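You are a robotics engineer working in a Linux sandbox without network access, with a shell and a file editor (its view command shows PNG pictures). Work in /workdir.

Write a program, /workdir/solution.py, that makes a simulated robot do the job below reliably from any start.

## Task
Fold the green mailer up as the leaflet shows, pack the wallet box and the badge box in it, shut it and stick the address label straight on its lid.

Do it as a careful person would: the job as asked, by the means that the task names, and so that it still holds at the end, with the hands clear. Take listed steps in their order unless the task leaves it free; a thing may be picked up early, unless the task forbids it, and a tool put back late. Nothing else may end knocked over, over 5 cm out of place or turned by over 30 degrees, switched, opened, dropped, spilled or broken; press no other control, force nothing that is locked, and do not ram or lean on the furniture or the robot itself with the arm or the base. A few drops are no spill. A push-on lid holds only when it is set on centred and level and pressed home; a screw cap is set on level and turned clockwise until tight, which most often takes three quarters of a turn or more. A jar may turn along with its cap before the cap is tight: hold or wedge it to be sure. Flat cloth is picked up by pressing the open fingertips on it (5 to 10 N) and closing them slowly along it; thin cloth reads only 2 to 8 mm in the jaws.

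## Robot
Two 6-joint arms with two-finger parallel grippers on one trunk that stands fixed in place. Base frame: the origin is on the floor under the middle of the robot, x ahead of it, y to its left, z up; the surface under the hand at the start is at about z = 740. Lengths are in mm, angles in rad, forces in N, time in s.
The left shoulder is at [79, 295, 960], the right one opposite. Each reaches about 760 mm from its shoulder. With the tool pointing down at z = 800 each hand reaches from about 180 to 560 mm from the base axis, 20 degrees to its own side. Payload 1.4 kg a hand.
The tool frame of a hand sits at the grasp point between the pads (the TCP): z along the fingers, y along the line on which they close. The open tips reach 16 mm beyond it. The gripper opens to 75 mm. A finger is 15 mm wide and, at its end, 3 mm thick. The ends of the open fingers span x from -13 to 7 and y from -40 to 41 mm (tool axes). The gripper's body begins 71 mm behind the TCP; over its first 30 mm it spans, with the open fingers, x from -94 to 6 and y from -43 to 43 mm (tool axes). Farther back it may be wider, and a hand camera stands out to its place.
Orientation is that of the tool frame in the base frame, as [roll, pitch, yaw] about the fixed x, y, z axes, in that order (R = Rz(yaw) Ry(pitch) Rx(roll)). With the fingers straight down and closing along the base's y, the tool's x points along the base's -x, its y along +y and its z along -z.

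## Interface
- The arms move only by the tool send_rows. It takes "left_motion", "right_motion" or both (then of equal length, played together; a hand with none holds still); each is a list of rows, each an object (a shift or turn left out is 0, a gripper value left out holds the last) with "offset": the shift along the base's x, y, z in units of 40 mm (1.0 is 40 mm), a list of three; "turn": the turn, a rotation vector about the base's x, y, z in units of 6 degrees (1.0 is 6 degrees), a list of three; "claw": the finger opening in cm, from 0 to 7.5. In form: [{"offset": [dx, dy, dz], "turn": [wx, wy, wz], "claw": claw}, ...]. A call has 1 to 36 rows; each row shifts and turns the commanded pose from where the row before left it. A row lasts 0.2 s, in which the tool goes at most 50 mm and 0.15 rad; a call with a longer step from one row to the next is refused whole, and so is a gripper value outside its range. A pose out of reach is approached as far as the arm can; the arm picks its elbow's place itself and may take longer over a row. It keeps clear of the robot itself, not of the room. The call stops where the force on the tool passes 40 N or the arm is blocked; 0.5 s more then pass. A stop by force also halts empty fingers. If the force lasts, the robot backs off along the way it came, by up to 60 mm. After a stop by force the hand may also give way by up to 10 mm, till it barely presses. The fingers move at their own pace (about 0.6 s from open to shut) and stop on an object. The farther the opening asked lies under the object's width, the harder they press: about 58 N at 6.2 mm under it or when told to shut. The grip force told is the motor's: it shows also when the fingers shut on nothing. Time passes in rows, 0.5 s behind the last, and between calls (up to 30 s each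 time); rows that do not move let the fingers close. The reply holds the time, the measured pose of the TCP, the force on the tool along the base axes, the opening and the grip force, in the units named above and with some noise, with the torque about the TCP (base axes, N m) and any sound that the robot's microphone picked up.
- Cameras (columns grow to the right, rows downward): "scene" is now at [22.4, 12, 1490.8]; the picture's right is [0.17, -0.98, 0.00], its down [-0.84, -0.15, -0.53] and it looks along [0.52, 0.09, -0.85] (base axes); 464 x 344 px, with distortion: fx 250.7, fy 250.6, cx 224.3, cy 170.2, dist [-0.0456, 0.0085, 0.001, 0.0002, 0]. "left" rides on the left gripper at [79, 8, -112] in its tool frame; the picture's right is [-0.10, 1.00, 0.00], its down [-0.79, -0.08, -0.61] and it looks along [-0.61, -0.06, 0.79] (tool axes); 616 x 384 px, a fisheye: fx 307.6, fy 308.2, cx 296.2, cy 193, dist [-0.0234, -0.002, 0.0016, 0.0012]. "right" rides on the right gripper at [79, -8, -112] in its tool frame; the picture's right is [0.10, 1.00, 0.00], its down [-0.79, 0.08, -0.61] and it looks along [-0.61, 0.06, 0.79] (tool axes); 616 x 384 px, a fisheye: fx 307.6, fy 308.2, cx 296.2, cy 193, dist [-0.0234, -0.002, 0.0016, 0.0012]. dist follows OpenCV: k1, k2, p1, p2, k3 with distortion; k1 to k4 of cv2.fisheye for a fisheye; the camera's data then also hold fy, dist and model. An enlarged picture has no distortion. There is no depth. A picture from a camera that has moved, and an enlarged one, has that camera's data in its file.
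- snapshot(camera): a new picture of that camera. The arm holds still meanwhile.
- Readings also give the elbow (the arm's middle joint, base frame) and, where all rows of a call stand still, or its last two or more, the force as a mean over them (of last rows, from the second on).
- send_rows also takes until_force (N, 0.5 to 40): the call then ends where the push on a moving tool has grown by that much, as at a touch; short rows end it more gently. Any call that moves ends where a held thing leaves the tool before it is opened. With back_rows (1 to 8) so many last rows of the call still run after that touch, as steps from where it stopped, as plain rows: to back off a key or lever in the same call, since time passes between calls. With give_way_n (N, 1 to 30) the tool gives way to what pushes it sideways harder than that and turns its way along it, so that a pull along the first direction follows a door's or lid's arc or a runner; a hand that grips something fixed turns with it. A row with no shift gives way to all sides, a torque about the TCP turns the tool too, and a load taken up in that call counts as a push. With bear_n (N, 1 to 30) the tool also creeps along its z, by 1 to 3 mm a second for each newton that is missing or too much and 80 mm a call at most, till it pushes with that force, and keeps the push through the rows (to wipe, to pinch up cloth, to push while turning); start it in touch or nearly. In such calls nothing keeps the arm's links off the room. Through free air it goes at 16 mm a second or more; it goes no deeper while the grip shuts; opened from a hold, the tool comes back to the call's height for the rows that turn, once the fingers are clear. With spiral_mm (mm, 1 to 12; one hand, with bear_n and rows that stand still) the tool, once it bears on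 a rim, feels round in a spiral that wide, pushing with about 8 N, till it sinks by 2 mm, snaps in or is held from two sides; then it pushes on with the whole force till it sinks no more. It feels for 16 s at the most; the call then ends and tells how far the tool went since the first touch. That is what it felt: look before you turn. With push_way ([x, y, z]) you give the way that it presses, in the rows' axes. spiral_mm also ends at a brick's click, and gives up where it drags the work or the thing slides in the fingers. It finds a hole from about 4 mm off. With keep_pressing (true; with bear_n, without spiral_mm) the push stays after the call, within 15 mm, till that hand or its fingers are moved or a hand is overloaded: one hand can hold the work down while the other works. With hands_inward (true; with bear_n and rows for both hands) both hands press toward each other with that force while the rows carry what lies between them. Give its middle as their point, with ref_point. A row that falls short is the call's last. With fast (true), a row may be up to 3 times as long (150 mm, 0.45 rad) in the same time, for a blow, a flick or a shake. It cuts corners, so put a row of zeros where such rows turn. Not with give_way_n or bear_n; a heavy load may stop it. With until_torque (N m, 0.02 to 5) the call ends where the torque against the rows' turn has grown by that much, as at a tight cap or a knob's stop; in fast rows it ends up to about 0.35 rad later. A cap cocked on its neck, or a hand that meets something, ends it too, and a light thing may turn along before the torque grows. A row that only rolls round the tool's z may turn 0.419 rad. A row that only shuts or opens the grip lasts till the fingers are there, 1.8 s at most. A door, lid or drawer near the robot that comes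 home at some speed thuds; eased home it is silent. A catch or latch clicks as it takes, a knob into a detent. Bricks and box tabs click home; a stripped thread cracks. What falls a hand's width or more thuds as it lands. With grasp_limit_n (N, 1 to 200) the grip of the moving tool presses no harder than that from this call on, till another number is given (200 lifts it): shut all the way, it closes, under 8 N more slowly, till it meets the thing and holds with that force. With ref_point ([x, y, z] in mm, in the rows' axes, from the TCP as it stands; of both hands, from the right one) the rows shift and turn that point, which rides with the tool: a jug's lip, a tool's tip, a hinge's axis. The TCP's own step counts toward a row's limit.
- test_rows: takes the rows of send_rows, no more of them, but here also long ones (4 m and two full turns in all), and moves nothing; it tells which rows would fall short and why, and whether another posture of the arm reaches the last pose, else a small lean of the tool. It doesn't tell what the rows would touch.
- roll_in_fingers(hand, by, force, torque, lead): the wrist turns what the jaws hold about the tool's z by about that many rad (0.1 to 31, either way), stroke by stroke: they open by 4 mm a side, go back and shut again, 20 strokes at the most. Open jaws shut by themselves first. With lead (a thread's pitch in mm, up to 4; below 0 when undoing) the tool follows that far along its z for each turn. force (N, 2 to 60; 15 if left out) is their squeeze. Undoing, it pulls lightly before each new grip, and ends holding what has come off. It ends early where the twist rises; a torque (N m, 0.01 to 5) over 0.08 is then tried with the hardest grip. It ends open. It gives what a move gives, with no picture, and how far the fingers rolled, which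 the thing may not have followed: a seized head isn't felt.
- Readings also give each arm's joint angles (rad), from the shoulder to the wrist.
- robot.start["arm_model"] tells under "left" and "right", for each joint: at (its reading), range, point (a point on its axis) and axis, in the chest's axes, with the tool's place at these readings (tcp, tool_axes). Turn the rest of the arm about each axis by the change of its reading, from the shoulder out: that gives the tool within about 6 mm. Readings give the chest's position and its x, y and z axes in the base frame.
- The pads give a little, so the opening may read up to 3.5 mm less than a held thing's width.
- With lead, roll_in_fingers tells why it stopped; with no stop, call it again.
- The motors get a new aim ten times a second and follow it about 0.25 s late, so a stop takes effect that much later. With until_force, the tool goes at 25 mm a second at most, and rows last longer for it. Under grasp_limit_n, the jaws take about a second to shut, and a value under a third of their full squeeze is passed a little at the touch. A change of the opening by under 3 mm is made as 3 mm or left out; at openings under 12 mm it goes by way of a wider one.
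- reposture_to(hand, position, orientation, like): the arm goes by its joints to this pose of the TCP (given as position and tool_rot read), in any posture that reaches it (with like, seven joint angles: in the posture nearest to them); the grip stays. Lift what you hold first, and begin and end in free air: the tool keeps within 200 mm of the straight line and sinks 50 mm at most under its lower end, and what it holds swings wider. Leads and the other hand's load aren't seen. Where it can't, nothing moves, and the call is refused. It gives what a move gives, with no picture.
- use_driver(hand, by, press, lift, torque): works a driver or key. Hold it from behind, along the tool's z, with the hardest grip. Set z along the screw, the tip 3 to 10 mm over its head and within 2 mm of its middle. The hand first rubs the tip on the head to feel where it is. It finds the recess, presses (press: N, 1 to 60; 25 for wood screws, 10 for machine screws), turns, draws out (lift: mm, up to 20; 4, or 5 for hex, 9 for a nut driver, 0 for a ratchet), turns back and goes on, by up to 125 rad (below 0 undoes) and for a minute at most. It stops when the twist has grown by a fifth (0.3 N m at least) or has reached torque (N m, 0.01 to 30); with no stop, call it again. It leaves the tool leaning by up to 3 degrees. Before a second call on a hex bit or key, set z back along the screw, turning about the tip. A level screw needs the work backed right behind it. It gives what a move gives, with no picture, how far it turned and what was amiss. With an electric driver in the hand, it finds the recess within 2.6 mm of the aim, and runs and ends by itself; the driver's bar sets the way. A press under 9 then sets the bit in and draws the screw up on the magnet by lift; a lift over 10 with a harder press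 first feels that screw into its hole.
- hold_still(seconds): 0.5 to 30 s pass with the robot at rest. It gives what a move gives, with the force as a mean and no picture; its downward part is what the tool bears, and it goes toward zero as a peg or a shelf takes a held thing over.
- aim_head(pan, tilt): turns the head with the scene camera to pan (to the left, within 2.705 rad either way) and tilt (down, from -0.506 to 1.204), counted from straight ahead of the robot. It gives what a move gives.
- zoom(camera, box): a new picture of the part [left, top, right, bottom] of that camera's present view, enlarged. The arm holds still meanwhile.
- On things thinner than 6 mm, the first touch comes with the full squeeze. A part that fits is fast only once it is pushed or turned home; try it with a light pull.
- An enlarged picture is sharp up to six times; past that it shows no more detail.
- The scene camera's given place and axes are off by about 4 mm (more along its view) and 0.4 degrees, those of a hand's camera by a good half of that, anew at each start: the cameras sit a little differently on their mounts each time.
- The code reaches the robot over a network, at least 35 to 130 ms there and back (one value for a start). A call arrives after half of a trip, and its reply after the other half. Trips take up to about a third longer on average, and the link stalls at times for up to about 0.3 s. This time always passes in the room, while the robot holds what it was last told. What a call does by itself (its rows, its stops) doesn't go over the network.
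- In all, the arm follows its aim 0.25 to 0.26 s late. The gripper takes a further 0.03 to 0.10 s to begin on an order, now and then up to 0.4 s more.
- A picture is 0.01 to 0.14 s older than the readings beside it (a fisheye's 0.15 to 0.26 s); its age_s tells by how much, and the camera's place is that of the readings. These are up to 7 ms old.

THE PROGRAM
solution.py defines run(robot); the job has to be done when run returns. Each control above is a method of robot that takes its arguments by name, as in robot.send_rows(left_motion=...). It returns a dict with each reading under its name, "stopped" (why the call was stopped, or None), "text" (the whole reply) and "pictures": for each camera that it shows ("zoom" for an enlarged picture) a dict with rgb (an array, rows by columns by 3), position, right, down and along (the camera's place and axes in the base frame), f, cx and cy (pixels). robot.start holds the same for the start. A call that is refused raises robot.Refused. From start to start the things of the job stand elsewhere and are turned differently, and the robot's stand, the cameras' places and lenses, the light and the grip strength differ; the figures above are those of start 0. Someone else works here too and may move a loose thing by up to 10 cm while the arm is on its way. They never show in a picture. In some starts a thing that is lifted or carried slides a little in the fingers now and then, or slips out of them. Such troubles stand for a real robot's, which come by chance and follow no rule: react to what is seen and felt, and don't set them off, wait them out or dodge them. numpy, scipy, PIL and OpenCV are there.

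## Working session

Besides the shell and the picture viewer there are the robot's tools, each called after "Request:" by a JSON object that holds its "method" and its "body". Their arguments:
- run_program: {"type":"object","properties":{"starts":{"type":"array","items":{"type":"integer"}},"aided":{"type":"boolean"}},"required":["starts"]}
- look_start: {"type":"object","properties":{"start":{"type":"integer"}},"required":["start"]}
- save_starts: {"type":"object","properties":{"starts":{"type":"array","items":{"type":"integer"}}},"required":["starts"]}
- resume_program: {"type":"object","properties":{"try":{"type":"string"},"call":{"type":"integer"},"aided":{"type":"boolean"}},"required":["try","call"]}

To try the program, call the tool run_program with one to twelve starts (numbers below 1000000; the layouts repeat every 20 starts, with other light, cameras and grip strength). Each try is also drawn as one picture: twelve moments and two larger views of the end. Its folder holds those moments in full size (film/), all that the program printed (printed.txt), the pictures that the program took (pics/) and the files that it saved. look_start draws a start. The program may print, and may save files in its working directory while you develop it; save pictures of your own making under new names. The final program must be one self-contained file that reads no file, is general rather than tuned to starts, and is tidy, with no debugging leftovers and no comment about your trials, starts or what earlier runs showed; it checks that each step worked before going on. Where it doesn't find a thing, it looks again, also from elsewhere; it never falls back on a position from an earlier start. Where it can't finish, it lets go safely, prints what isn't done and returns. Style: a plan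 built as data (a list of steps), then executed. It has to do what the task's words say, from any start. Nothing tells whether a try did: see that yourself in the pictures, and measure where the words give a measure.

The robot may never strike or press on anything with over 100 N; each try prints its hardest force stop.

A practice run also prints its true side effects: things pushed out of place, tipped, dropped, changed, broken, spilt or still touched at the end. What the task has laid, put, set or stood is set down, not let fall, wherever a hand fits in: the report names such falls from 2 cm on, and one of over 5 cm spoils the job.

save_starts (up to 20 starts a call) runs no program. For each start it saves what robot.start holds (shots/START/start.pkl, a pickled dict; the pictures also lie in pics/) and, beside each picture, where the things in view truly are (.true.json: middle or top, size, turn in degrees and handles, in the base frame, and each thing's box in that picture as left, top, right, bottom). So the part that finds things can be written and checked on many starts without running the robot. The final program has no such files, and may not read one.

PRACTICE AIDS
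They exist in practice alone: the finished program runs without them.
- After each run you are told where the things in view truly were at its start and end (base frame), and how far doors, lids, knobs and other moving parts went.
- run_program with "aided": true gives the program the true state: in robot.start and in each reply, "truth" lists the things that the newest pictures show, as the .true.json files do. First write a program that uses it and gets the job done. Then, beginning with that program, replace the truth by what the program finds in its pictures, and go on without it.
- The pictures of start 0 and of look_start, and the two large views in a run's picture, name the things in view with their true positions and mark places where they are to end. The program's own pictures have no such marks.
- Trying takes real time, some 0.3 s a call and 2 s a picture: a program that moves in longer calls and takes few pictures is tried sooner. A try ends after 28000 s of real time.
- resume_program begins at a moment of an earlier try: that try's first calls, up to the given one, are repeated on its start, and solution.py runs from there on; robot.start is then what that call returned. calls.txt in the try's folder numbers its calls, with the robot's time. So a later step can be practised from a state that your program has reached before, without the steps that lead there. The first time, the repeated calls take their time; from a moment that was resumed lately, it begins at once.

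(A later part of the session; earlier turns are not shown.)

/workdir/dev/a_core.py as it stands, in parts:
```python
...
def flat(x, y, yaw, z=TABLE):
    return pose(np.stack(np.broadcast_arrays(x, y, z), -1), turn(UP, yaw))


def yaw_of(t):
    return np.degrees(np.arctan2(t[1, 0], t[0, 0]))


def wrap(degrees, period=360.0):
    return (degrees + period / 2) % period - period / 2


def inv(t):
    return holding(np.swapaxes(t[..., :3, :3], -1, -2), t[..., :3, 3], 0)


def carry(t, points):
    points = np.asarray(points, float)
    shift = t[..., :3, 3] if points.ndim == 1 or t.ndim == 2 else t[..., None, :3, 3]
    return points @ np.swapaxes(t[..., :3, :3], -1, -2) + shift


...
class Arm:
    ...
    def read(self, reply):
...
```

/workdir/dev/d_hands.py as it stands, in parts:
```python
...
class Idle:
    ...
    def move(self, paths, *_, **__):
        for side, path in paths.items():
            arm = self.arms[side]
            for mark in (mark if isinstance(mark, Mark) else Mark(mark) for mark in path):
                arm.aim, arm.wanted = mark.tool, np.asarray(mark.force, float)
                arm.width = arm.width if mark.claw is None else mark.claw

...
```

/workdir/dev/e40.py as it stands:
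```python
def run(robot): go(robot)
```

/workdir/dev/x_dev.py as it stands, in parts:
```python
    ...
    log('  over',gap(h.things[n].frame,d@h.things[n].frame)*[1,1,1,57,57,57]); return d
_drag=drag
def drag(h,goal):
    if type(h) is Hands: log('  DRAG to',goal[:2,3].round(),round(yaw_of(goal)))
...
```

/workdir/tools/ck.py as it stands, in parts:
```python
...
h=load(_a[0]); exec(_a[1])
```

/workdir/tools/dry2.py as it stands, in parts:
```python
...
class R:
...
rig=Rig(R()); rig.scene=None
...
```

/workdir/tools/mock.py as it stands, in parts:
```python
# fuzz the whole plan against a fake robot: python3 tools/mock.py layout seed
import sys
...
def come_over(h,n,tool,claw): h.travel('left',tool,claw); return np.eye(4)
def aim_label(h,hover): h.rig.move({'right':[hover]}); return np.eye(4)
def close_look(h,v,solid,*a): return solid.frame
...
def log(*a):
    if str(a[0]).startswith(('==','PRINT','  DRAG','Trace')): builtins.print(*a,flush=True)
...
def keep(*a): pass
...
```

```bash
cd /workdir; cat dev/f_pack.py; cat dev/e_move.py
```

```text
# ---------------------------------------------------------------- packing

def box_routes(start, stops, goal, tilt=0):
    """Poses of a box on its way through some stops to a goal, where it is tilted, for each way round that it can turn."""
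    places = np.array([start[:3, 3], *stops, goal[:3, 3]])
    lengths = np.linalg.norm(np.diff(places, axis=0), axis=1)
    places = np.vstack([places[:1]] + [np.linspace(a, b, int(length / 45) + 2)[1:]
                                       for a, b, length in zip(places, places[1:], lengths)])
    gone = np.r_[0, np.linalg.norm(np.diff(places[:, :2], axis=0), axis=1).cumsum()]
    shares = np.minimum(gone / max(gone[-1] - 150, gone[-1] / 2, 1), 1)
    least = wrap(yaw_of(goal) - yaw_of(start), 180)
    return [pose(places, turn(goal[:3, 0], shares * tilt) @ turn(UP, yaw_of(start) + shares * by))
            for by in (least, least - 180 * np.sign(least))]


def plan_carry(hands, name, routes):
    """The ease of the best grasp and route for a box, and the tool's poses along it."""
    width = GOODS[name][1]
    rots = np.concatenate([turn((0, 1, 0), face * np.arange(-30, 51, 10)) @ pointing(face=(face, 0, 0)) for face in (1, -1)])
    grasps = hand_on(rots, (0, 0, 5) + 6 * rots[:, :, 2] * (1, 1, 0))
    options = []
    for route in routes:
        paths = route @ grasps[:, None]
        scores = hands.rate("left", np.concatenate([raised(paths[:, :1], 30), paths], 1),
                            [75, 75] + [width + 4] * (len(route) - 1), touched=(name, "front wall", "back wall", "lid"))
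        merits = np.minimum(scores, 0.8) - 0.2 * rots[:, 2, 2] - 0.01 * len(options)
        options.append((merits.max(), scores[merits.argmax()], paths[merits.argmax()]))
    return max(options, key=lambda option: option[0])[1:]


def carry_box(hands, name, path):
    """Take a box across its width, carry it low and set it down. If it meets something, put it back."""
    rig, arm, width = hands.rig, hands.arms["left"], GOODS[name][1]

    def check_grip():
        if abs(arm.width - width) > 5:
            raise Trouble(f"the {name} isn't between the fingers")

    grasp = come_over(hands, name, raised(path[0], 30), 75) @ path[0]
    rig.move({"left": [raised(grasp, 22)]}, step=8)
    rig.settle("left", 3, 2)
    rig.move({"left": [grasp, Mark(grasp, 0, rows=7)]}, step=10, grasp_limit_n=16)
    try:
        check_grip()
        rig.move({"left": list(path[1:-2])}, step=16)
        rig.settle("left", 2, 2)
        check_grip()
        rig.move({"left": [path[-2], Mark(path[-1], force=-1.5 * UP)]}, step=8)
    except Trouble:
        if abs(arm.width - width) < 5:
            gone = np.linalg.norm(path[:, :3, 3] - arm.tool()[:3, 3], axis=1).argmin()
            rig.move({"left": [*path[:gone][::-1], path[0], Mark(path[0], 75, rows=5), raised(path[0], 30)]}, step=12)
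        raise
    rig.move({"left": [Mark(path[-1], width + 8, rows=4), raised(path[-1], 20), path[-3]]}, step=8)


def pack(hands, name):
    """Lay a box in the middle of the mailer, on top of what is there."""
    m, start = hands.mailer, hands.things[name].frame
    stops = [start[:3, 3] + 28 * UP] + [m.at("base", *p) for p in ((-215, -20, 32), (-160, -20, 76), (0, -8, 76), (0, 5, 48))]
    score, path = plan_carry(hands, name, box_routes(start, stops, m.place @ pose((0, 13, hands.floor + 7)), 13))
    hands.need(score, f"pack the {name}")
    carry_box(hands, name, path)


# ---------------------------------------------------------------- shutting

def pinch_lid(hands, side, shapes, other):
    """Hold the upright lid by reaching over its flat wing."""
    way = WAY[side]
    fingers = turn(UP, way * np.arange(-10, 61, 10)) @ (-way, 0, 0)
    grasps = np.concatenate([hand((way * 59, y, CARD / 2), fingers, face * np.cross(fingers, UP))
                             for face in (1, -1) for y in (145, 160, 172)])
    paths = np.stack([shapes[0].frames["lid"] @ grasps @ pose((0, 0, -d)) for d in (95, 45, 0, 0)], 1)
    scores = hands.rate(side, paths, [36, 36, 36, 3], shapes[:1] * 3 + [shapes[-4]], ("lid", f"{side} wing"), other)
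    hands.need(scores.max(), "hold the lid")
    outside, _, grasp, _ = paths[scores.argmax()]
    hands.travel(side, outside, 36)
    hands.rig.move({side: [grasp, Mark(grasp, 0, rows=5), Mark(grasp, force=-6 * UP, rows=4)]}, step=12, grasp_limit_n=50)
    return [Mark(grasp, rows=3), Mark(grasp, 36, rows=4), outside]


# The front fingertip's way round the crease of a wing or the flap: outward and forward of the crease, the opening,
# the fold's angle and the push for each 100 mm of crease.
# The flap is folded less far, as it is its spring against the front wall that keeps the lid shut.
TAB_IN = [(38, 10, 10, 20, 2.6), (35, 20, 14, 37, 3), (27, 29, 28, 55, 2.8), (14, 35, 42, 73, 2.2), (0, 36, 46, 93, 2)]
WING_HOME = [(-20, 33, 43, 123, 1.8), (-38, 31, 39, 140, 1.5), (-38, 18, 21, 158, 0), (-38, 65, 72, 100, 0), (30, 65, 72, 92, 0)]
FLAP_HOME = [(-14, 35, 45, 113, 1.8), (-16, 34, 42, 116, 1), (-16, 65, 72, 90, 0), (45, 65, 72, 70, 0)]


def fold_tab(hands, side, tab):
    """Funnel a wing or the flap between the jaws, one finger behind the lid, and squeeze it toward the lid."""
    m, rig, holder = hands.mailer.folded({"lid": min(hands.mailer.angles["lid"], 6)}), hands.rig, OTHER[side]
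    _, _, at, out = PANELS[tab]
    start, along, length = m.angles[tab], np.cross(out, UP), 1.5 if tab == "flap" else 0.9
    first = [(*(turn(UP, start) @ (r, -off, 0))[:2], 10, start, 0) for r, off in ((60, 30), (38, 14))]
    moments = np.array(first + [moment for moment in TAB_IN if moment[3] > start + 8]
                       + (FLAP_HOME if tab == "flap" else WING_HOME))
    shapes, widths = [m.folded({tab: angle}) for angle in moments[:, 3]], moments[:, 2]
    # A wing is pushed near the lid's own crease, and a little farther than its own way, as the lid gives.
    shift = (WAY[side] * 15, 0, 0) if tab == "flap" else (0, -8, 0) + np.outer(4 * (moments[:, 3] < 80), UP)
    places = carry(m.frames["lid"], at + shift + moments[:, :2] @ (out, UP))
    fingers = turn(UP, np.arange(-45, 46, 7.5)) @ -out
    rots = m.frames["lid"][:3, :3] @ np.concatenate([turn(along, slant) @ pointing(fingers, face * np.cross(fingers, UP))
                                                     for slant in (0, -12, 12) for face in (1, -1)])
    forward = rots[:, None, :, 1] * np.sign(rots[:, None, :, 1] @ m.way(UP, "lid"))[..., None]
    paths = holding(rots[:, None], TIP, places - forward * widths[:, None] / 2)
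    scores = hands.rate(side, paths, widths, shapes, (tab, "lid"))
    best = (np.minimum(scores, 1.1) - np.linspace(0, 0.15, len(scores))).argmax()
    hands.need(scores[best], f"fold the {tab}")
    filled = filling(hands.arms[side], paths[best], 45)
    hands.draw_back(side)
    if tab == "flap":
        leave = pinch_lid(hands, holder, shapes, filled)
    else:
        hold, room = hands.find_hold(holder, [(0, 2), (-20, 2), (20, 2)], shapes, filled)
        hands.need(room, "hold the mailer down")
        hands.press(holder, hold, 11)
        leave = [Mark(hold.tool, rows=2), raised(hold.tool, 25)]
    marks = [Mark(tool, width, shape.way(UP, tab) * push * length, gradual=True)
             for tool, width, shape, push in zip(paths[best], widths, shapes, moments[:, 4])]
    hands.travel(side, marks[0].tool, widths[0])
    rig.follow({side: marks[1:-3]}, most=7 if tab == "flap" else 4, slips=2, grasp_limit_n=15)
    rig.move({side: [marks[-3]._replace(rows=4)]}, slips=2)
    rig.wait(12)
    rig.move({side: [marks[-2]._replace(rows=5), marks[-1]]}, step=10, slips=2)
    hands.mailer = shapes[-1]
    hands.draw_back(side)
    rig.move({holder: leave}, step=15)


def side_holds(mailer, side, outward=80):
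    """Poses in which the open fingertips stand on the top of a side wall, clear of the lid's way."""
    way = WAY[side]
    return np.array([holding(mailer.place[:3, :3] @ turn((0, 1, 0), way * lean) @ pointing(face=(-way, 0, 0)),
                             (7, 0, 16), mailer.at("base", way * outward, 0, WALL + 5 * np.tan(np.radians(lean))))
                     for lean in (15, 22, 30)])


# The jaws astride the lid's front edge: the angles of lid and flap, the hand's tilt, the opening, and the two pushes.
LID_OVER = [(15, 75, 0, 75, 1.5, 0), (30, 75, 0, 75, 2, 0), (45, 75, 0, 75, 2.3, 0), (60, 75, -5, 75, 2.5, 0),
            (70, 75, -5, 75, 3, 0), (79, 70, -5, 75, 3, 0), (62, 75, -5, 75, 0, 0), (44, 75, -5, 75, 0, 0)]
LID_IN = [(44, 75, 7, 75, 0, 0), (44, 90, 8, 56, 0, 1), (45, 117, 11, 35, 1.5, 2.4), (52, 117, 17, 35, 2.4, 2.4),
          (58, 117, 23, 35, 2.6, 2.4), (63, 117, 28, 35, 2.6, 2.4), (69, 117, 32, 35, 2.6, 2.4),
          (74, 100, 16, 50, 2.6, 0), (80, 92, 5, 75, 3, 0), (87, 90, 3, 75, 3, 0)]


def plan_lid(hands, side, moments):
    m, way, holder = hands.mailer, WAY[side], OTHER[side]
    moments = np.array([(min(m.angles["lid"], 50), m.angles["flap"], 0, 75, 0, 0)] * 3 + moments)
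    shapes, widths = [m.folded({"lid": lid, "flap": flap}) for lid, flap in moments[:, :2]], moments[:, 3]
    offs, lifts = np.r_[8, 8, 2, np.zeros(len(moments) - 3)], np.r_[50, np.zeros(len(moments) - 1)]
    paths = []
    for x in (0, 20):
        places = np.array([shape.at("lid", way * x, 180, -off) + lift * UP for shape, off, lift in zip(shapes, offs, lifts)])
        for lean in range(0, 51, 10):
            for face in (1, -1):
                rots = m.place[:3, :3] @ turn((1, 0, 0), moments[:, 2]) @ turn((0, 1, 0), way * lean) @ pointing(face=(face, 0, 0))
                back = rots[:, :, 1] * np.sign(rots[:, :, 1] @ m.way((0, 1, 0)))[:, None]
                paths.append(holding(rots, TIP, places - back * widths[:, None] / 2 - 5.5 * np.sin(np.radians(lean)) * rots[:, :, 2]))
    paths, holds, options = np.array(paths), side_holds(m, holder), []
    rooms = hands.rate(holder, np.stack([raised(holds, 25), holds, holds, holds], 1), 50, [m, *shapes[2::len(shapes) // 3][:3]],
                       (*closed_side(holder), f"{holder} wing", "lid"))
    for index, (hold, room) in enumerate(zip(holds, rooms)):
        scores = hands.rate(side, paths, widths, shapes, ("lid", "flap"), filling(hands.arms[holder], hold, 50))
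        best = (np.minimum(scores, 1) - np.linspace(0, 0.1, len(scores))).argmax()
        options.append((min(scores[best], room, 0.9), -index, paths[best]))
    score, index, path = max(options, key=lambda option: option[:2])
    marks = [Mark(tool, width, on_lid * shape.way(UP, "lid") + on_flap * shape.way(UP, "flap"), gradual=True)
             for tool, shape, (_, _, _, width, on_lid, on_flap) in zip(path, shapes, moments)]
    return score, side, -index, marks


def astride_lid(hands, moments):
    """Hold the mailer by a side wall and set the other hand astride the lid's edge. Gives that hand and its marks."""
    score, side, index, marks = max((plan_lid(hands, side, moments) for side in SIDES), key=lambda option: option[0])
    hands.need(score, "lower the lid")
    holder = OTHER[side]
    hands.draw_back(side)
    for outward in (78, 74, 70):
        hands.press(holder, Mark(side_holds(hands.mailer, holder, outward)[index], 50), 15)
        if hands.arms[holder].miss()[2] < 4:
            break
        hands.let_go(holder, 45)
    hands.travel(side, marks[0].tool, 75)
    hands.rig.settle(side, 2.5, 2)
    hands.rig.move({side: marks[1:3]}, step=10)
    return side, marks[3:]


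def bend_lid(hands):
    """Bend the lid down with its flap outside the front wall, so that it comes to rest with the flap just above that."""
    m = hands.mailer
    side, marks = astride_lid(hands, [moment for moment in LID_OVER if moment[0] > min(m.angles["lid"] + 5, 43)])
    hands.rig.move({side: marks[:-2]}, step=8)
    jammed = np.linalg.norm(hands.arms[side].miss()) > 32
    hands.rig.wait(0.5 if jammed else 10)
    hands.rig.move({side: [*marks[-2:], raised(marks[-1].tool, 50)]}, step=10)
    if jammed:
        hands.mailer = m.folded({wing: m.angles[wing] - 4 for wing in ("left wing", "right wing")})
        raise Trouble("a wing stands on its side wall")
    hands.mailer = m.folded({"lid": 48, "left wing": 90, "right wing": 90})


def tuck_lid(hands):
    """Lower the lid with one fingertip while the other holds the flap in, so that it passes inside the front wall."""
    side, marks = astride_lid(hands, LID_IN)
    hands.rig.move({side: marks[:3]}, step=5, slips=2, grasp_limit_n=12)
    hands.rig.follow({side: marks[3:-3]}, every_way=True, slips=2)
    hands.rig.move({side: [*marks[-3:], marks[-1]._replace(force=-14 * UP, rows=6)]}, step=6, slips=2)
    hands.rig.wait(10)
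    hands.mailer = hands.mailer.folded({"lid": 80, "flap": 95})


def press_lid(hands):
    """Press the lid home near its front edge, which wedges its flap behind the front wall."""
    m = hands.mailer
    shut = m.folded({"lid": 90, "flap": 90})
    rots = ROTATIONS[ROTATIONS[:, 2, 2] < -0.8]
    paths = np.stack([hand_on(rots, place) for place in (m.at("lid", 0, 185, 0) + 20 * UP, shut.at("lid", 0, 185, 0))], 1)
    merits = {side: np.minimum(hands.rate(side, paths, 0, [m, shut], ("lid", "flap")), 1) - 2 * rots[:, 2, 2] for side in SIDES}
    side = max(SIDES, key=lambda side: merits[side].max())
    above, down = paths[merits[side].argmax()]
    hands.need(merits[side].max() + 2 * down[2, 2], "press the lid home")
    force = min(22, strongest(hands.arms[side], down))
    hands.travel(side, above)
    hands.rig.move({side: [Mark(down, force=-2 * UP, rows=4), Mark(down, force=-force * UP, rows=4)]}, step=8)
    hands.rig.wait(10)
    hands.rig.move({side: [Mark(down, rows=10), Mark(raised(down, 10), rows=10), raised(down, 40)]}, step=8)
    hands.mailer, hands.floor = shut, WALL


# ---------------------------------------------------------------- sliding things about

UPRIGHT = ROTATIONS[ROTATIONS[:, 2, 2] < -0.6]


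def between(start, goal, count):
    return np.array([nudged(start, gap(start, goal) * t) for t in np.linspace(0, 1, count)])


def pull(hands, paths, force):
    """Bear on something with the fingertips of one hand or both, and draw it along their paths."""
    for side, path in paths.items():
        hands.press(side, Mark(path[0], 0), force)
    marks = {side: [Mark(b, force=0.4 * force * unit(b[:3, 3] - a[:3, 3] + 1e-6) - force * UP) for a, b in zip(path, path[1:])]
             for side, path in paths.items()}
    hands.rig.move(marks, step=8)
    hands.rig.follow({side: path[-1:] for side, path in marks.items()}, every_way=True)
    for side in paths:
        hands.let_go(side)


def tow(hands, shapes):
    """Slide the mailer by a latched wall, if a hand can pinch one all the way. Tells whether it did."""
    closed = [side for side in SIDES if f"{side} outer wall" in hands.latched]
    walls = [((WAY[side] * 78, y, 40), 90, closed_side(side)) for side in closed for y in (-5, -22)]
    walls += [((x, -50, 40), 0, ("front wall",)) for x in (-35, 35) if len(closed) == 2]
    rots = np.concatenate([turn((0, 1, 0), np.arange(-50, 51, 10)) @ pointing(face=(face, 0, 0)) for face in (1, -1)])
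    options = []
    for side, (spot, yaw, touched) in product(SIDES, walls):
        paths = np.array([shape.place for shape in shapes]) @ holding(turn(UP, yaw) @ rots, TIP, spot)[:, None]
        paths = np.concatenate([raised(paths[:, :1], 40), paths, raised(paths[:, -1:], 40)], 1)
        scores = hands.rate(side, paths, 36, shapes[:1] + shapes + shapes[-1:], touched)
        merits = np.minimum(scores, 1) - 0.3 * rots[:, 2, 2] - 0.01 * len(options)
        options.append((merits.max(), scores[merits.argmax()], side, paths[merits.argmax()]))
    _, score, side, (above, grasp, *path, off) = max(options, key=lambda option: option[0])
    if score < 0.4:
        return False
    hands.draw_back(OTHER[side])
    hands.travel(side, above, 36)
    hands.rig.move({side: [grasp, Mark(grasp, 0, rows=7), *path, Mark(path[-1], rows=2), Mark(path[-1], 36, rows=4), off]},
                   step=11, slips=1, grasp_limit_n=12)
    return True


def drag_holds(hands, side, shapes):
    """The paths of poses in which a hand can bear on its side of the mailer as that slides, and their merits."""
    wall = hands.mailer.angles[f"{side} outer wall"]
    if wall > 80 and hands.floor < WALL:
        paths = np.stack([on_wall_top(shape, side) for shape in shapes], 1)
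        return paths, -np.linspace(0, 0.2, len(paths))
    paths = np.concatenate([np.stack([hand_on(UPRIGHT, shape.at("base", WAY[side] * x, y, hands.floor)) for shape in shapes], 1)
                            for x in ((60,) if wall > 10 else (115, 60)) for y in (-25, 25)])
    return paths, -np.linspace(0, 0.2, len(paths)) - paths[:, 0, 2, 2]


def drag(hands, goal):
    """Slide the mailer to a pose: by a wall, or else with a hand on each side of it."""
    shapes, paths = [hands.mailer.moved(place) for place in between(hands.mailer.place, goal, 4)], {}
    if not (hands.latched and hands.floor < WALL and tow(hands, shapes)):
        for side in SIDES:
            options, merits = drag_holds(hands, side, shapes)
            touched = closed_side(side) if hands.mailer.angles[f"{side} outer wall"] > 80 else ()
            other = filling(hands.arms["left"], paths["left"]) if paths else None
            scores = hands.rate(side, options, 0, shapes, touched, other)
            best = (np.minimum(scores, 1) + merits).argmax()
            hands.need(scores[best], "slide the mailer")
            paths[side] = options[best]
        pull(hands, paths, 8)
    hands.mailer = shapes[-1]


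def clearance(hands, spots):
    """For some spots (x, y, yaw): how far the mailer would lie from the things around it, and its base from the table's edge."""
    own = np.vstack([np.linspace(solid.corners(), np.roll(solid.corners(), 1, 0), 4)[1:].reshape(-1, 3)
                     for solid in hands.mailer.moved(np.eye(4)).solids()])
    own = np.unique(np.maximum(own, (-np.inf, -np.inf, 9)).round(), axis=0)
    places = flat(*np.moveaxis(spots, -1, 0))
    points, base = carry(places, own), carry(places, block("base", pose(), (166, 103, 0)).corners())
    gaps = [solid.distance(points).min(-1) for solid in [*hands.things.values(), ROBOT[0]]]
    return np.min(gaps + [base[..., 0].min(-1) - hands.near], 0)


def first_leg(hands, start, goal, corners):
    """Where to slide the mailer first: to the goal, or to a corner by which it gets there without meeting anything."""
    corners = np.vstack([goal, corners[np.linalg.norm((corners - start) * (1, 1, 3), axis=1) > 35]])
    routes = np.concatenate([np.linspace(start, corners, 7, axis=1)[:, 1:], np.linspace(corners, goal, 7, axis=1)[:, 1:]], 1)
    legs = np.linalg.norm(np.diff(routes, axis=1, prepend=np.broadcast_to(start, (len(routes), 1, 3))) * (1, 1, 3), axis=-1)
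    costs = (legs * (1 + 0.05 * (14 - clearance(hands, routes)).clip(0) ** 2)).sum(1)
    return corners[(costs + 40 * (np.arange(len(costs)) > 0)).argmin()]


def make_room(hands, best, act, *args):
    """Unless a step has room where the mailer lies, slide that toward a place near the step's best one where it has."""
    place, scale = hands.mailer.place, (45, 60, 20)
    here = np.r_[place[:2, 3], best[2] + wrap(yaw_of(place) - best[2])]
    room = Rehearsal(hands, place).room_for(act, *args) - (clearance(hands, here) < -5)
    if room > 0.5:
        return False
    spots = best + np.array(list(product(range(-120, 61, 15), range(-80, 201, 20), range(-30, 41, 5))), float)
    costs = np.linalg.norm((spots - best) / scale, axis=1) + 0.3 * (16 - clearance(hands, spots)).clip(0)
    goal = None
    for count in range(220):
        spot = spots[costs.argmin()]
        found = Rehearsal(hands, flat(*spot)).room_for(act, *args)
        if found > max(room + 0.1, ENOUGH):
            corner = first_leg(hands, here, spot, spots[::11])
            stops = (flat(*stop) for stop in (corner, (here + corner) / 2))
            stop = next((stop for stop in stops if Rehearsal(hands, place).room_for(drag, stop) > ENOUGH), None)
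            if stop is not None:
                goal, room = stop, found
        if room > np.interp(count, (0, 25, 150), (0.75, 0.3, ENOUGH)):
            break
        costs += 2.5 * np.exp(-1.5 * np.linalg.norm((spots - spot) / scale, axis=1) ** 2)
    if goal is not None:
        drag(hands, goal)
    return goal is not None


def parking(hands, name, places):
    """How badly a box would lie at some places: it belongs well left of the work, in easy reach and by itself."""
    x, y = places[..., 0], places[..., 1]
    faults = [min(390, hands.left - 65) - y, y - hands.left + 50, max(hands.near + 55, 310) - x, y - 110 - x, x - 500, y - 470]
    faults += [85 - hands.things[other].distance(places) for other in GOODS if other != name and other in hands.things]
    return np.clip(faults, 0, None).sum(0)


def park(hands, name):
    """Slide a box off the blank and out of the way."""
    box = hands.things[name]
    start = box.frame[:3, 3]
    goals = np.array([(x, y, TABLE) for x in range(240, 541, 15) for y in range(300, 521, 15)], float)
    tracks = np.linspace(start, goals, 12, axis=1)[:, 2:]
    others = [solid.distance(tracks) for other, solid in hands.things.items() if other != name]
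    blank = np.min([solid.distance(tracks) for solid in hands.mailer.solids()], 0)
    lying = min(solid.distance(start) for solid in hands.mailer.solids())
    bumps = (50 - np.min(others, 0)).clip(0).max(1) + (min(lying, 50) - blank).clip(0).max(1)
    goal = goals[(parking(hands, name, goals) + bumps + 0.15 * np.linalg.norm(goals - start, axis=1)).argmin()]
    options = np.stack([hand_on(UPRIGHT, top + box.high * UP) for top in np.linspace(start, goal, 3)], 1)
    scores = hands.rate("left", np.concatenate([raised(options[:, :1], 25), options], 1), 0, touched=(name,))
    best = (np.minimum(scores, 1) - 0.5 * options[:, 0, 2, 2]).argmax()
    hands.need(scores[best], f"slide the {name} aside")
    come_over(hands, name, raised(options[best, 0], 25), 0)
    hold, room = hands.find_hold("right", [(x, 0) for x in (40, 110, 170)], [], filling(hands.arms["left"], options[best]), 66)
    if lying < 40 and room > ENOUGH:
        hands.press("right", hold)
    pull(hands, {"left": options[best]}, 6)
    hands.things[name] = block(name, pose(goal - start) @ box.frame, GOODS[name])
```

```bash
cd /workdir; for d in runs/110_start*; do echo $d; grep -A14 '== .* bend the lid' $d/log.txt | grep -E '^[0-9]+ bend_' | head -8; done 2>&1 | cut -c1-160 | head -70
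```

```text
runs/110_start400
506 bend_ l 5,-13,103 m-8,-38,-20 f1,-4,-5 w75 L=29 TF=82
508 bend_ l -3,-26,170 m0,-4,-1 f-1,-1,1 w75 BW=91 L=15 M=[404,45,741]-77 TF=80
523 bend_ l -13,-13,103 m-11,-38,-20 f-1,-4,-5 w75 FW=89 L=29 M=[404,45,741]-77 TF=81
525 bend_ l -25,-26,170 m1,-4,-2 f0,0,1 w75 BW=91 L=15 M=[403,45,741]-76 TF=80
540 bend_ l -16,-13,102 m-7,-38,-20 f2,-3,-6 w75 L=29 LIW=86 RLW=85 TF=83
542 bend_ l -26,-28,166 m3,-3,2 f-2,-1,2 w75 BW=91 FW=89 L=16 M=[394,47,741]-71 RBE=89 RFE=89 RLW=84
557 bend_ l -13,-13,102 m-10,-39,-19 f0,-4,-5 w75 FW=89 L=29
559 bend_ l -25,-28,168 m1,-3,0 f-1,0,1 w75 BW=91 L=16 M=[384,48,741]-65 TF=82
runs/110_start401
runs/110_start403
584 bend_ l -23,-45,82 m1,-7,1 f2,0,-4 w75 L=75 RLW=89
586 bend_ l -26,-32,166 m3,1,3 f-1,0,1 w75 BW=91 L=46
runs/110_start404
505 bend_ l -5,-49,80 m2,-3,2 f1,-1,-2 w75 L=77
507 bend_ l -5,-31,168 m1,0,1 f0,0,0 w75 BW=91 L=47 TF=78
runs/110_start405
runs/110_start407
554 bend_ l 0,-43,85 m-2,-8,-2 f1,-1,-4 w74 FW=89 L=72 LLW=88 M=[377,3,741]-90
556 bend_ l -2,-31,167 m0,1,1 f0,0,1 w74 BW=91 L=44 LLW=87
runs/110_start408
503 bend_ l -6,-48,80 m3,-4,2 f1,-1,-3 w74 L=76 LLW=88 M=[409,9,741]-90 RBE=90 RFE=90
505 bend_ l -7,-35,162 m5,5,7 f0,0,1 w74 BW=90 L=46 LLW=87
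runs/110_start409
551 bend_ l -21,-50,84 m-1,-2,-2 f2,0,-4 w75 FW=90 L=73 RLW=89
553 bend_ l -24,-31,169 m2,0,-1 f0,0,0 w75 BW=91 L=44 RLW=88
runs/110_start412
478 bend_ l -2,-45,83 m0,-7,0 f1,-1,-3 w75 L=74 LLW=88
480 bend_ l -3,-29,167 m1,-1,2 f-1,0,1 w75 BW=91 L=45 LLW=87
runs/110_start415
539 bend_ l -1,-21,104 m-2,-31,-21 f5,-1,-10 w75 L=37 LLW=87 TF=87
541 bend_ l -7,-31,166 m4,0,2 f0,0,1 w75 BW=91 L=20 LLW=86 M=[421,11,741]-90 TF=74
561 bend_ l -3,-30,107 m1,-22,-24 f8,0,-14 w75 L=44 LLW=87 RFE=89 TF=75
563 bend_ l -6,-30,164 m3,-1,4 f0,0,1 w75 BW=91 L=25 LLW=86 RFE=90 TF=74
580 bend_ l 1,-25,105 m-4,-26,-23 f7,0,-12 w75 L=41 LLW=87 RFE=89 TF=82
582 bend_ l 0,-29,162 m-2,-1,7 f0,0,1 w75 BW=91 L=25 LLW=86 TF=74
601 bend_ l -4,-45,85 m1,-6,-2 f2,-1,-4 w75 L=73 LLW=88
603 bend_ l -3,-30,168 m0,-1,0 f-1,0,2 w75 BW=91 L=45 LLW=87
runs/110_start417
470 bend_ l -21,-46,83 m-2,-5,0 f0,-1,-3 w75 L=73 LLW=88 M=[364,29,741]-75 RLW=88
472 bend_ l -23,-29,168 m0,-1,1 f0,0,1 w75 BW=91 L=45 LLW=87
runs/110_start419
524 bend_ l -21,-46,83 m-1,-6,0 f0,-1,-3 w75 L=76 LLW=88
526 bend_ l -22,-28,167 m0,-2,1 f-1,0,1 w75 BW=91 L=46 LLW=87
```

```bash
cd /workdir; sed -n 1,498p dev/a_core.py | sed -n '215,498p'
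```

```text
        return nudged(pose(self.points[0]), errors[6:12]) @ pose(-self.points[0])

    def true_tool(self, q, slack, errors):
        return self.foot(errors) @ self.chain(self.true_joints(q, slack, errors))[0]

    def tool(self):
        """Where the tool truly is."""
        return self.true_tool(self.q, self.slack, self.errors)

    def tip(self):
        return carry(self.tool(), TIP)

    def lens(self, errors=None):
        """The camera's pose in the tool frame."""
        return nudged(self.mount, (self.errors if errors is None else errors)[12:18])

    def miss(self):
        """From where the fingertips are to where they are wanted."""
        return carry(self.aim, TIP) - self.tip()

    def push(self):
        """The force that the fingertips exert, from how far the joints are wound up."""
        wound = self.wound - np.clip(self.wound, -self.lag[0], self.lag[1]) * 0.9
        tool, points, axes = self.chain(self.q)
        levers = np.cross(axes, carry(tool, TIP) - points)
        return np.linalg.lstsq(levers / self.STIFFNESS[:, None], wound, rcond=None)[0]

    def order(self, target, force):
        """The command that takes the tool to a true pose, allowing for friction, play and a wanted push."""
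        q = self.solve(inv(self.foot(self.errors)) @ target)[0]
        self.way = np.clip(self.way + (q - self.aim_q) / np.radians(0.15), -1, 1)
        self.aim, self.aim_q, self.wanted = target, q, force
        wind = self.way * np.where(self.way > 0, self.lag[1], self.lag[0]) + self.load
        tool, points, axes = self.chain(q)
        wind += np.cross(axes, carry(tool, TIP) - points) @ force / self.STIFFNESS
        motors = 2 * q - self.true_joints(q, np.tanh(wind / (0.6 * self.lag.mean(0))), self.errors) + wind
        return self.chain(np.clip(motors, self.limits[:, 0] + 0.02, self.limits[:, 1] - 0.02))[0]

    def row(self, command, claw):
        """The row that leads toward a command."""
        step = gap(self.command, command)
        step /= max(1, np.linalg.norm(step[:3]) / 49, np.linalg.norm(step[3:]) / 0.148)
        self.command = nudged(self.command, step)
        self.trail.append(self.command)
        row = {"offset": (step[:3] / 40).tolist(), "turn": (np.degrees(step[3:]) / 6).tolist()}
        return row if claw is None else row | {"claw": claw / 10}

    def fall_short(self, row, lack):
        """A call has ended in a row, short of its end by so many mm and degrees."""
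        back = gap(self.trail[row], self.trail[row - 1])
        sizes = np.array([np.linalg.norm(back[:3]), np.degrees(np.linalg.norm(back[3:]))])
        self.command = nudged(self.trail[row], back * min(1, sizes @ lack / (sizes @ sizes + 1e-9)))
        self.adrift = True

    def learn_friction(self):
        """After a move through free air: note how far each joint trails."""
        trail = self.wound - self.load
        for j in np.flatnonzero(np.abs(self.way) == 1):
            k = int(self.way[j] > 0)
            self.lag[k, j] += 0.3 * (np.clip(trail[j] * self.way[j], 0, 0.03) - self.lag[k, j])

    def restart(self):
        """Plan on from where the tool is."""
        self.aim_q = self.true_joints(self.q, self.slack, self.errors)
        self.aim = self.tool()
        self.load, self.wanted, self.claw = np.zeros(6), np.zeros(3), self.width


# ---------------------------------------------------------------- pictures

class View:
    """A picture with its camera."""

    def __init__(self, picture):
        self.rgb = np.asarray(picture["rgb"])
        axes = np.column_stack([picture["right"], picture["down"], picture["along"]])
        self.pose = pose(picture["position"], Rotation.from_matrix(axes).as_matrix())
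        self.focal = np.array([picture["f"], picture.get("fy", picture["f"])], float)
        self.centre = np.array([picture["cx"], picture["cy"]], float)
        self.model, self.dist = picture.get("model"), picture.get("dist")
        self.hidden = np.zeros(self.rgb.shape[:2], np.uint8)

    def project(self, points, camera=None):
        q = carry(inv(self.pose if camera is None else camera), points)
        d = self.dist
        if self.model == "fisheye":
            r = np.hypot(q[..., 0], q[..., 1]) + 1e-9
            t = np.minimum(np.arctan2(r, q[..., 2]), 1.6)
            xy = q[..., :2] * (t * (1 + d[0] * t**2 + d[1] * t**4 + d[2] * t**6 + d[3] * t**8) / r)[..., None]
        else:
            xy = q[..., :2] / np.maximum(q[..., 2:], 1.0)
            if self.model == "radial":
                x, y = xy[..., 0], xy[..., 1]
                r2 = x * x + y * y
                k = 1 + d[0] * r2 + d[1] * r2**2 + d[4] * r2**3
                xy = np.stack([x * k + 2 * d[2] * x * y + d[3] * (r2 + 2 * x * x),
                               y * k + d[2] * (r2 + 2 * y * y) + 2 * d[3] * x * y], -1)
        return xy * self.focal + self.centre

    def colours(self, blur=0.7):
        """The picture as floats, with what the hands hide blanked out."""
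        image = cv2.GaussianBlur(self.rgb.astype(np.float32), (0, 0), blur)
        image[self.hidden > 0] = np.nan
        return image

    def from_above(self, frame, xs, ys, z=0.0):
        """The picture laid out on a plane of a frame; rows follow ys and columns xs."""
        x, y = np.meshgrid(xs, ys)
        return sample(self.colours(), self.project(carry(frame, np.stack([x, y, 0 * x + z], -1))))


def sample(image, at):
    at = np.clip(at, -9, 9999).astype(np.float32)
    return cv2.remap(image, at[..., 0], at[..., 1], cv2.INTER_LINEAR,
                     borderMode=cv2.BORDER_CONSTANT, borderValue=(np.nan,) * 4)


def greenness(image):
    return (image[..., 1] - image[..., 0]) / (image.sum(-1) + 30)


# ---------------------------------------------------------------- both arms

class Mark(NamedTuple):
    """A tool pose to go to, with the opening and the push wanted there and the least rows to take."""
    tool: np.ndarray
    claw: float = None
    force: tuple = (0, 0, 0)
    rows: int = 1
    gradual: bool = False


class Rig:
    """Moves the arms along true poses and takes pictures."""

    def __init__(self, robot):
        self.robot = robot
        self.arms = {side: Arm(robot.start, side) for side in SIDES}
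        self.heard = ""
        self.head_error, self.pan = np.eye(4), None

    def note(self, reply):
        for arm in self.arms.values():
            if arm.side + "_position" in reply:
                arm.read(reply)
        self.heard += "".join(line for line in reply["text"].lower().splitlines() if "click" in line)
        return reply

    def orders_for(self, paths, step):
        """For each row of some paths: each arm's command and opening with what it aims at, and the mark headed for."""
        orders, heading_for = {side: [] for side in paths}, []
        for index, marks in enumerate(zip(*paths.values())):
            legs = [(self.arms[side], mark) for side, mark in zip(paths, marks)]
            shifts = [gap(arm.aim @ pose(TIP), mark.tool @ pose(TIP)) for arm, mark in legs]
            count = max(max(np.linalg.norm(d[:3]) / step, np.linalg.norm(d[3:]) / min(0.11, step / 150), mark.rows)
                        for d, (_, mark) in zip(shifts, legs))
            shares = np.linspace(0, 1, int(np.ceil(count)) + 1)[1:]
            heading_for += [index] * len(shares)
            for d, (arm, mark) in zip(shifts, legs):
                tip, force, claw = arm.aim @ pose(TIP), arm.wanted, arm.claw
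                for share in shares:
                    command = arm.order(nudged(tip, d * share) @ pose(-TIP), force + (mark.force - force) * share)
                    if mark.claw is not None:
                        arm.claw = claw + (mark.claw - claw) * (share if mark.gradual else 1)
                    orders[arm.side].append((command, None if mark.claw is None else arm.claw,
                                             arm.aim, arm.aim_q, arm.wanted))
        return orders, heading_for

    def move(self, paths, step=30.0, slips=0, **options):
        """Take each named hand through its marks, at most step mm a row; the hands reach their marks together.

        A call ends where something slides out of the jaws; so many slips are part of the move, which then goes on.
        It also goes on after rows that fall short by little."""
        paths = {side: [mark if isinstance(mark, Mark) else Mark(mark) for mark in path]
                 for side, path in paths.items()}
        for side, path in paths.items():
            if self.arms[side].solve(np.array([mark.tool for mark in path]))[1].min() < -0.25:
                raise Trouble(f"the {side} hand can't reach that far")
        (orders, heading_for), sent = self.orders_for(paths, step), 0
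        while sent < len(heading_for):
            motions = {}
            for arm in (self.arms[side] for side in paths):
                arm.trail = [arm.command]
                motions[arm.side + "_motion"] = [arm.row(*order[:2]) for order in orders[arm.side][sent:sent + 36]]
            reply = self.note(self.robot.send_rows(**motions, **options))
            if reply["stopped"]:
                holds = {side: Mark(arm.aim, force=arm.wanted, rows=4) for side, arm in self.arms.items()}
                for arm in self.arms.values():
                    arm.command, arm.adrift = arm.reading, True
                    arm.read(reply)
                    arm.restart()
                slip = re.search(r"row (\d+).*left the tool", reply["stopped"])
                if not (slip and slips):
                    self.give_up(paths, reply["stopped"])
                rest = {side: path[heading_for[sent + int(slip[1]) - 1]:] for side, path in paths.items()}
                waiting = {side: [hold] * len(next(iter(rest.values()))) for side, hold in holds.items()}
                return self.move(waiting | rest, step, slips - 1, **options)
            short = re.search(r"(left|right) hand out of reach.*?row (\d+).*short by ([\d.]+) mm and ([\d.]+) rad",
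                              reply["text"])
            sent += int(short[2]) if short else 36
            if short:
                lack = np.array([float(short[3]), np.degrees(float(short[4]))])
                for side in paths:
                    self.arms[side].fall_short(int(short[2]), lack * (side == short[1]))
                    self.arms[side].read(reply)
                if lack @ (1, 2) > 22 + 2 * np.linalg.norm(self.arms[short[1]].wanted):
                    for arm in (self.arms[side] for side in paths):
                        arm.aim, arm.aim_q, arm.wanted = orders[arm.side][sent - 1][2:]
                    self.give_up(paths, "cut short, with the " + short[0])

    def give_up(self, sides, why):
        """End a move that can't go on, and mark the postures so that another try takes others."""
        for side in sides:
            self.arms[side].shunned.append(self.arms[side].q)
        raise Trouble("a move was " + why)

    def follow(self, paths, step=9.0, every_way=False, most=4, **options):
        """Push through marks against a load, up to most N harder or softer than they say as a hand trails or leads."""
        more = {side: np.zeros(3) for side in paths}
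        for marks in zip(*paths.values()):
            ways = [np.asarray(mark.force) / (np.linalg.norm(mark.force) + 1e-9) for mark in marks]
            heeded = [np.eye(3) if every_way else np.outer(way, way) for way in ways]
            for _ in range(most):
                self.move({side: [mark._replace(force=mark.force + heed @ more[side])]
                           for side, mark, heed in zip(paths, marks, heeded)}, step, **options)
                trails = [heed @ self.arms[side].miss() for side, heed in zip(paths, heeded)]
                for side, heed, trail in zip(paths, heeded, trails):
                    more[side] = heed @ more[side] + 0.13 * trail
                    more[side] /= max(1, np.linalg.norm(more[side]) / most)
                if max(np.linalg.norm(trail) if every_way else trail @ way for trail, way in zip(trails, ways)) < 4:
                    break

    def anchor(self, side):
        """In free air: a stop leaves the commanded pose unknown, so name one."""
        arm = self.arms[side]
        try:
            reply = self.robot.reposture_to(
                hand=side, position=arm.reading[:3, 3].tolist(), like=arm.posture,
                orientation=Rotation.from_matrix(arm.reading[:3, :3]).as_euler("xyz").tolist())
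        except self.robot.Refused:
            return
        arm.command, arm.adrift = arm.reading, False
        self.note(reply)
        arm.restart()

    def wait(self, seconds):
        self.note(self.robot.hold_still(seconds=seconds))

    def settle(self, side, within=1.2, tries=3):
        """In free air: bring the fingertips closer to their aim."""
        arm = self.arms[side]
        for _ in range(tries):
            if np.linalg.norm(arm.miss()) < within:
                break
            short = arm.aim_q - arm.true_joints(arm.q, arm.slack, arm.errors)
            turn_back = (np.abs(short) > np.radians(0.12)) & (short * arm.way <= 0)
            arm.way[turn_back] = np.sign(short[turn_back]) * 0.8
            arm.load = np.where(turn_back, 0, arm.load + short * (short * arm.way > 0))
            self.move({side: [arm.aim]})

    def aim_head(self, pan):
        if pan != self.pan:
            self.note(self.robot.aim_head(pan=pan, tilt=1.05))
            self.pan = pan

    def look(self, camera):
        view = View(self.note(self.robot.snapshot(camera=camera))["pictures"][camera])
        view.camera, view.told = camera, view.pose
        if camera == "scene":
            view.pose, self.scene = view.pose @ self.head_error, view
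        else:
            view.pose = self.arms[camera].tool() @ self.arms[camera].lens()
        return view

    def zoom(self, view, points, margin=6):
        """An enlarged picture of the part of a view that holds the points."""
        at, size = view.project(points), np.array(view.rgb.shape[1::-1], float)
        low, high = at.min(0) - margin, at.max(0) + margin
        half = size * np.clip(((high - low) / size).max(), 1 / 6, 1) / 2
        middle = np.clip((low + high) / 2, half, size - half)
        reply = self.robot.zoom(camera=view.camera, box=np.r_[middle - half, middle + half].tolist())
        close = View(reply["pictures"]["zoom"])
        close.pose = view.pose @ inv(view.told) @ close.pose
        return close
```

```bash
cd /workdir; sed -i 's/jammed = np.linalg.norm(hands.arms\[side\].miss()) > 32/jammed = np.linalg.norm(hands.arms[side].miss()) > 20/' dev/f_pack.py
python3 - <<'E'
import re
p='dev/x_dev.py'; s=open(p).read()
s=s.replace("_drag=drag\n","""_match=match
def match(view,votes,corners,guess):
    r=_match(view,votes,corners,guess); fr=sys._getframe(1)
    if fr.f_code.co_name=='aim_label':
        L=fr.f_locals; R=L['rig'].robot; t=R.truth.get('address label'); M=R.truth.get('green mailer'); keep(view,f'{R.calls:03d}aim')
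        log('  AIM',R.calls,L['view'].camera,'sight',round(L['sight'],2),'fit',round(L['misfit'],3),'share',round(r[1],2),'seen',carry(inv(L['mailer'].place),r[0][:3,3]),round(wrap(yaw_of(r[0])-yaw_of(L['mailer'].place),180),1),
            'true',*((carry(inv(flat(*M['centre'][:2],M['yaw'])),t['centre']),round(wrap(t['yaw']-M['yaw'],180),1),t['tilt'],R.calls-t['call'],'M',M['centre'],M['yaw'],L['mailer'].place[:2,3],round(yaw_of(L['mailer'].place),1)) if t and M else ()))
    return r
_drag=drag
""")
open(p,'w').write(s)
p='tools/mock.py'; s=open(p).read()
s=s.replace("def aim_label(h,hover): h.rig.move({'right':[hover]}); return np.eye(4)","def aim_label(h,hover,low): h.rig.move({'right':[hover,low]}); return np.eye(4)")
open(p,'w').write(s)
E
cat tools/b.sh tools/ck.py; tools/b.sh e40.py; grep -n "^def rim" -A14 dev/b_blank.py; ls runs/110_start409 | tr '\n' ' ' | cut -c1-1500; ls runs/110_start409/pics | tail -12
```

```text
#!/bin/bash
/workdir/tools/build.sh a_core.py b_blank.py c_model.py c_sight.py c_things.py d_hands.py d_look.py e_fold.py e_move.py f_pack.py g_label.py h_plan.py dbg.py x_dev.py "$@"
# offline look at a checkpoint: python3 tools/ck.py RUN_startK/NNN 'code'
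import sys
_a=sys.argv[1:]; sys.argv=[0,'']
exec(open('/workdir/tools/dry2.py').read())
class _R:
    start=st; calls=0; Refused=Exception
def load(path):
    global rig
    import __main__
    d=restore(_R(),path); rig=d["rig"]; [setattr(a,"shunned",[]) for a in rig.arms.values()]; return d['hands']
h=load(_a[0]); exec(_a[1])
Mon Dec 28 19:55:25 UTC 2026
16:def rim(outline, step=4.0, z=CARD):
17-    """Points along an anticlockwise outline, and the outward direction at each."""
18-    points, outward = [], []
19-    for a, b in zip(outline, np.roll(outline, -1, 0)):
20-        length = np.linalg.norm(b - a)
21-        if length > 6:
22-            for t in np.linspace(2, length - 2, int(length / step)) / length:
23-                points.append([*(a + t * (b - a)), z])
24-                outward.append([(b - a)[1] / length, (a - b)[0] / length, 0])
25-    return np.array(points), np.array(outward)
26-
27-
28-def card_and_table(view):
29-    """Soft masks of green card and of bare table."""
30-    image = view.colours()
042.pkl 042over.png 042over.view 058SEEN.png 058SEEN.view 062.pkl 062over.png 062over.view 074SEEN.png 074SEEN.view 078.pkl 078over.png 078over.view 087SEEN.png 087SEEN.view 091.pkl 105SEEN.png 105SEEN.view 124.pkl 124SEEN.png 124SEEN.view 145.pkl 145SEEN.png 145SEEN.view 159SEEN.png 159SEEN.view 170.pkl 170SEEN.png 170SEEN.view 181.pkl 181SEEN.png 181SEEN.view 195SEEN.png 195SEEN.view 209SEEN.png 209SEEN.view 220.pkl 220SEEN.png 220SEEN.view 232.pkl 232SEEN.png 232SEEN.view 242.pkl 242SEEN.png 242SEEN.view 256SEEN.png 256SEEN.view 270SEEN.png 270SEEN.view 280.pkl 280SEEN.png 280SEEN.view 290.pkl 290SEEN.png 290SEEN.view 304SEEN.png 304SEEN.view 314.pkl 314SEEN.png 314SEEN.view 333.pkl 333SEEN.png 333SEEN.view 347SEEN.png 347SEEN.view 361SEEN.png 361SEEN.view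 367.pkl 367SEEN.png 367SEEN.view 373.pkl 373SEEN.png 373SEEN.view 385SEEN.png 385SEEN.view 409.pkl 409SEEN.png 409SEEN.view 429.pkl 429SEEN.png 429SEEN.view 434SEEN.png 434SEEN.view 453.pkl 453SEEN.png 453SEEN.view 457SEEN.png 457SEEN.view 457over.png 457over.view 470SEEN.png 470SEEN.view 471.pkl 471over.png 471over.view 482SEEN.png 482SEEN.view 483.pkl 506.pkl 506SEEN.png 506SEEN.view 524.pkl 524SEEN.png 524SEEN.view 528SEEN.png 528SEEN.view 546.pkl 546SEEN.png 546SEEN.view 557SEEN.png 557SEEN.view 561.pkl 561LID.png 561LID.view 582SEEN.png 582SEEN.view 586.pkl 586LID.png 586LID.view 592SEEN.png 592SEEN.view 596.pkl 596LID.png 596LID.view 610SEEN.png 610SEEN.view 633SEEN.png 633SEEN.view 634.pkl 648SEEN.png 648SEEN.view
710_zoom.json
710_zoom.png
724_zoom.json
724_zoom.png
741_zoom.json
741_zoom.png
742_zoom.json
742_zoom.png
744_left.json
744_left.png
745_zoom.json
745_zoom.png
```

```bash
cd /workdir; for s in 403 407 408 409 415 417 419 412; do d=runs/110_start$s; n=$(grep '== .* lay the label' $d/log.txt | head -1 | cut -d' ' -f2); a=$(grep -E '^[0-9]+ aim_l' $d/log.txt | head -1| cut -d' ' -f1); echo $s $n $a; done; sed -n '/== 596/,/== 634/p' runs/110_start409/log.txt | cut -c1-170; grep -nE 'zoom|snapshot' runs/110_start409/calls.txt | tail -22 | cut -c1-120; ls runs/110_start409/pics | grep png | tail -22 | tr '\n' ' '
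```

```text
403 637 644
407 608 614
408 561 567
409 596 618
415 643 649
417 514 521
419 573 579
412 525 532
== 596 lay the label on the lid t2181 cpu442
  DRAG to [410.  10.] -90
  need slide the mailer 1.29
  need slide the mailer 1.43
598 bear l -60,-29,57 m0,4,4 f0,0,-6 w0 LBE=89 LFE=89 LOW=89
600 bear r 63,-30,59 m-3,5,4 f-1,1,-9 w0 RFE=89 RIW=85 ROW=89 RWT=94
601 pull l -25,47,56 m-8,-15,5 f0,1,-5 w0 M=[429,-3,741]-97
601 pull r 91,9,60 m-7,-1,3 f1,1,-6 w0 
602 follo l -25,47,56 m-8,-15,5 f0,1,-5 w0 
602 follo r 91,9,60 m-7,-1,3 f1,1,-7 w0 
603 follo l -23,47,56 m-10,-14,5 f0,0,-4 w0 
603 follo r 91,9,60 m-6,-1,3 f0,2,-6 w0 
604 follo l -23,45,57 m-10,-12,4 f-1,-1,-3 w0 
604 follo r 91,9,60 m-6,-1,3 f0,2,-6 w0 
605 follo l -25,46,57 m-9,-14,4 f-1,-1,-3 w0 
605 follo r 91,10,60 m-7,-1,3 f-1,2,-5 w0 
SEEN  [421.   2.] -97 [429.0, -3.0, 741.0] -97.0 fit 24
  need take the label to the lid 1.23
  need hold the label down 1.18
613 settl r 359,34,78 m0,-1,-2 f-1,0,0 w26 BW=91 FW=89 RBE=89 TF=88
614 settl r 359,33,75 m0,0,1 f0,0,0 w26 
615 take_ r 320,40,83 m4,1,-8 f1,-1,-1 w0 
616 take_ r 302,44,144 m4,2,1 f0,0,0 w0 
618 aim_l r 20,-29,119 m-1,0,0 f-1,1,-1 w0 LWT=93 M=[428,32,741]-103 RLW=88
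620 aim_l r 15,-24,118 m-3,-1,1 f-1,1,-1 w0 
621 settl r 11,-24,121 m0,-2,-1 f0,0,0 w0 
622 settl r 12,-26,118 m0,0,1 f0,0,0 w0 
623 settl r 13,-26,117 m-1,1,2 f0,0,0 w0 
626 lay_l r 13,-22,73 m-1,-4,-7 f-2,1,-2 w0 
626 lay_l l 11,16,90 m1,1,0 f1,0,-1 w30 
627 bear l 18,20,65 m-6,-3,0 f1,1,-8 w30 LLW=89 RLW=89
628 lay_l r 29,-49,96 m0,0,0 f1,0,1 w9 RLW=88
SEEN  [420.  36.] -102 [428.0, 32.0, 741.0] -103.0 fit 24
  IN address label [42.4 11.8 61. ] 14.0 2 [800.0, 803.0]
== 634 smooth the label down t0 cpu450
546:546 1987.4 s zoom
557:557 2039.8 s zoom
559:559 2047.4 s snapshot
560:560 2047.5 s zoom
582:582 2119.2 s zoom
584:584 2127.1 s snapshot
585:585 2127.2 s zoom
592:592 2163.3 s zoom
594:594 2171.0 s snapshot
595:595 2171.1 s zoom
610:610 2215.3 s zoom
612:612 2221.2 s zoom
619:619 2239.1 s zoom
624:624 2242.8 s zoom
633:633 2276.3 s zoom
634:634 2278.1 s zoom
648:648 2311.4 s zoom
662:662 2345.6 s zoom
678:678 2443.0 s zoom
679:679 2444.8 s zoom
681:681 2449.8 s snapshot
682:682 2449.9 s zoom
605_zoom.png 617_zoom.png 619_left.png 620_zoom.png 642_zoom.png 644_left.png 645_zoom.png 653_zoom.png 655_left.png 656_zoom.png 671_zoom.png 673_zoom.png 680_zoom.png 685_zoom.png 695_zoom.png 696_zoom.png 710_zoom.png 724_zoom.png 741_zoom.png 742_zoom.png 744_left.png 745_zoom.png 
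```

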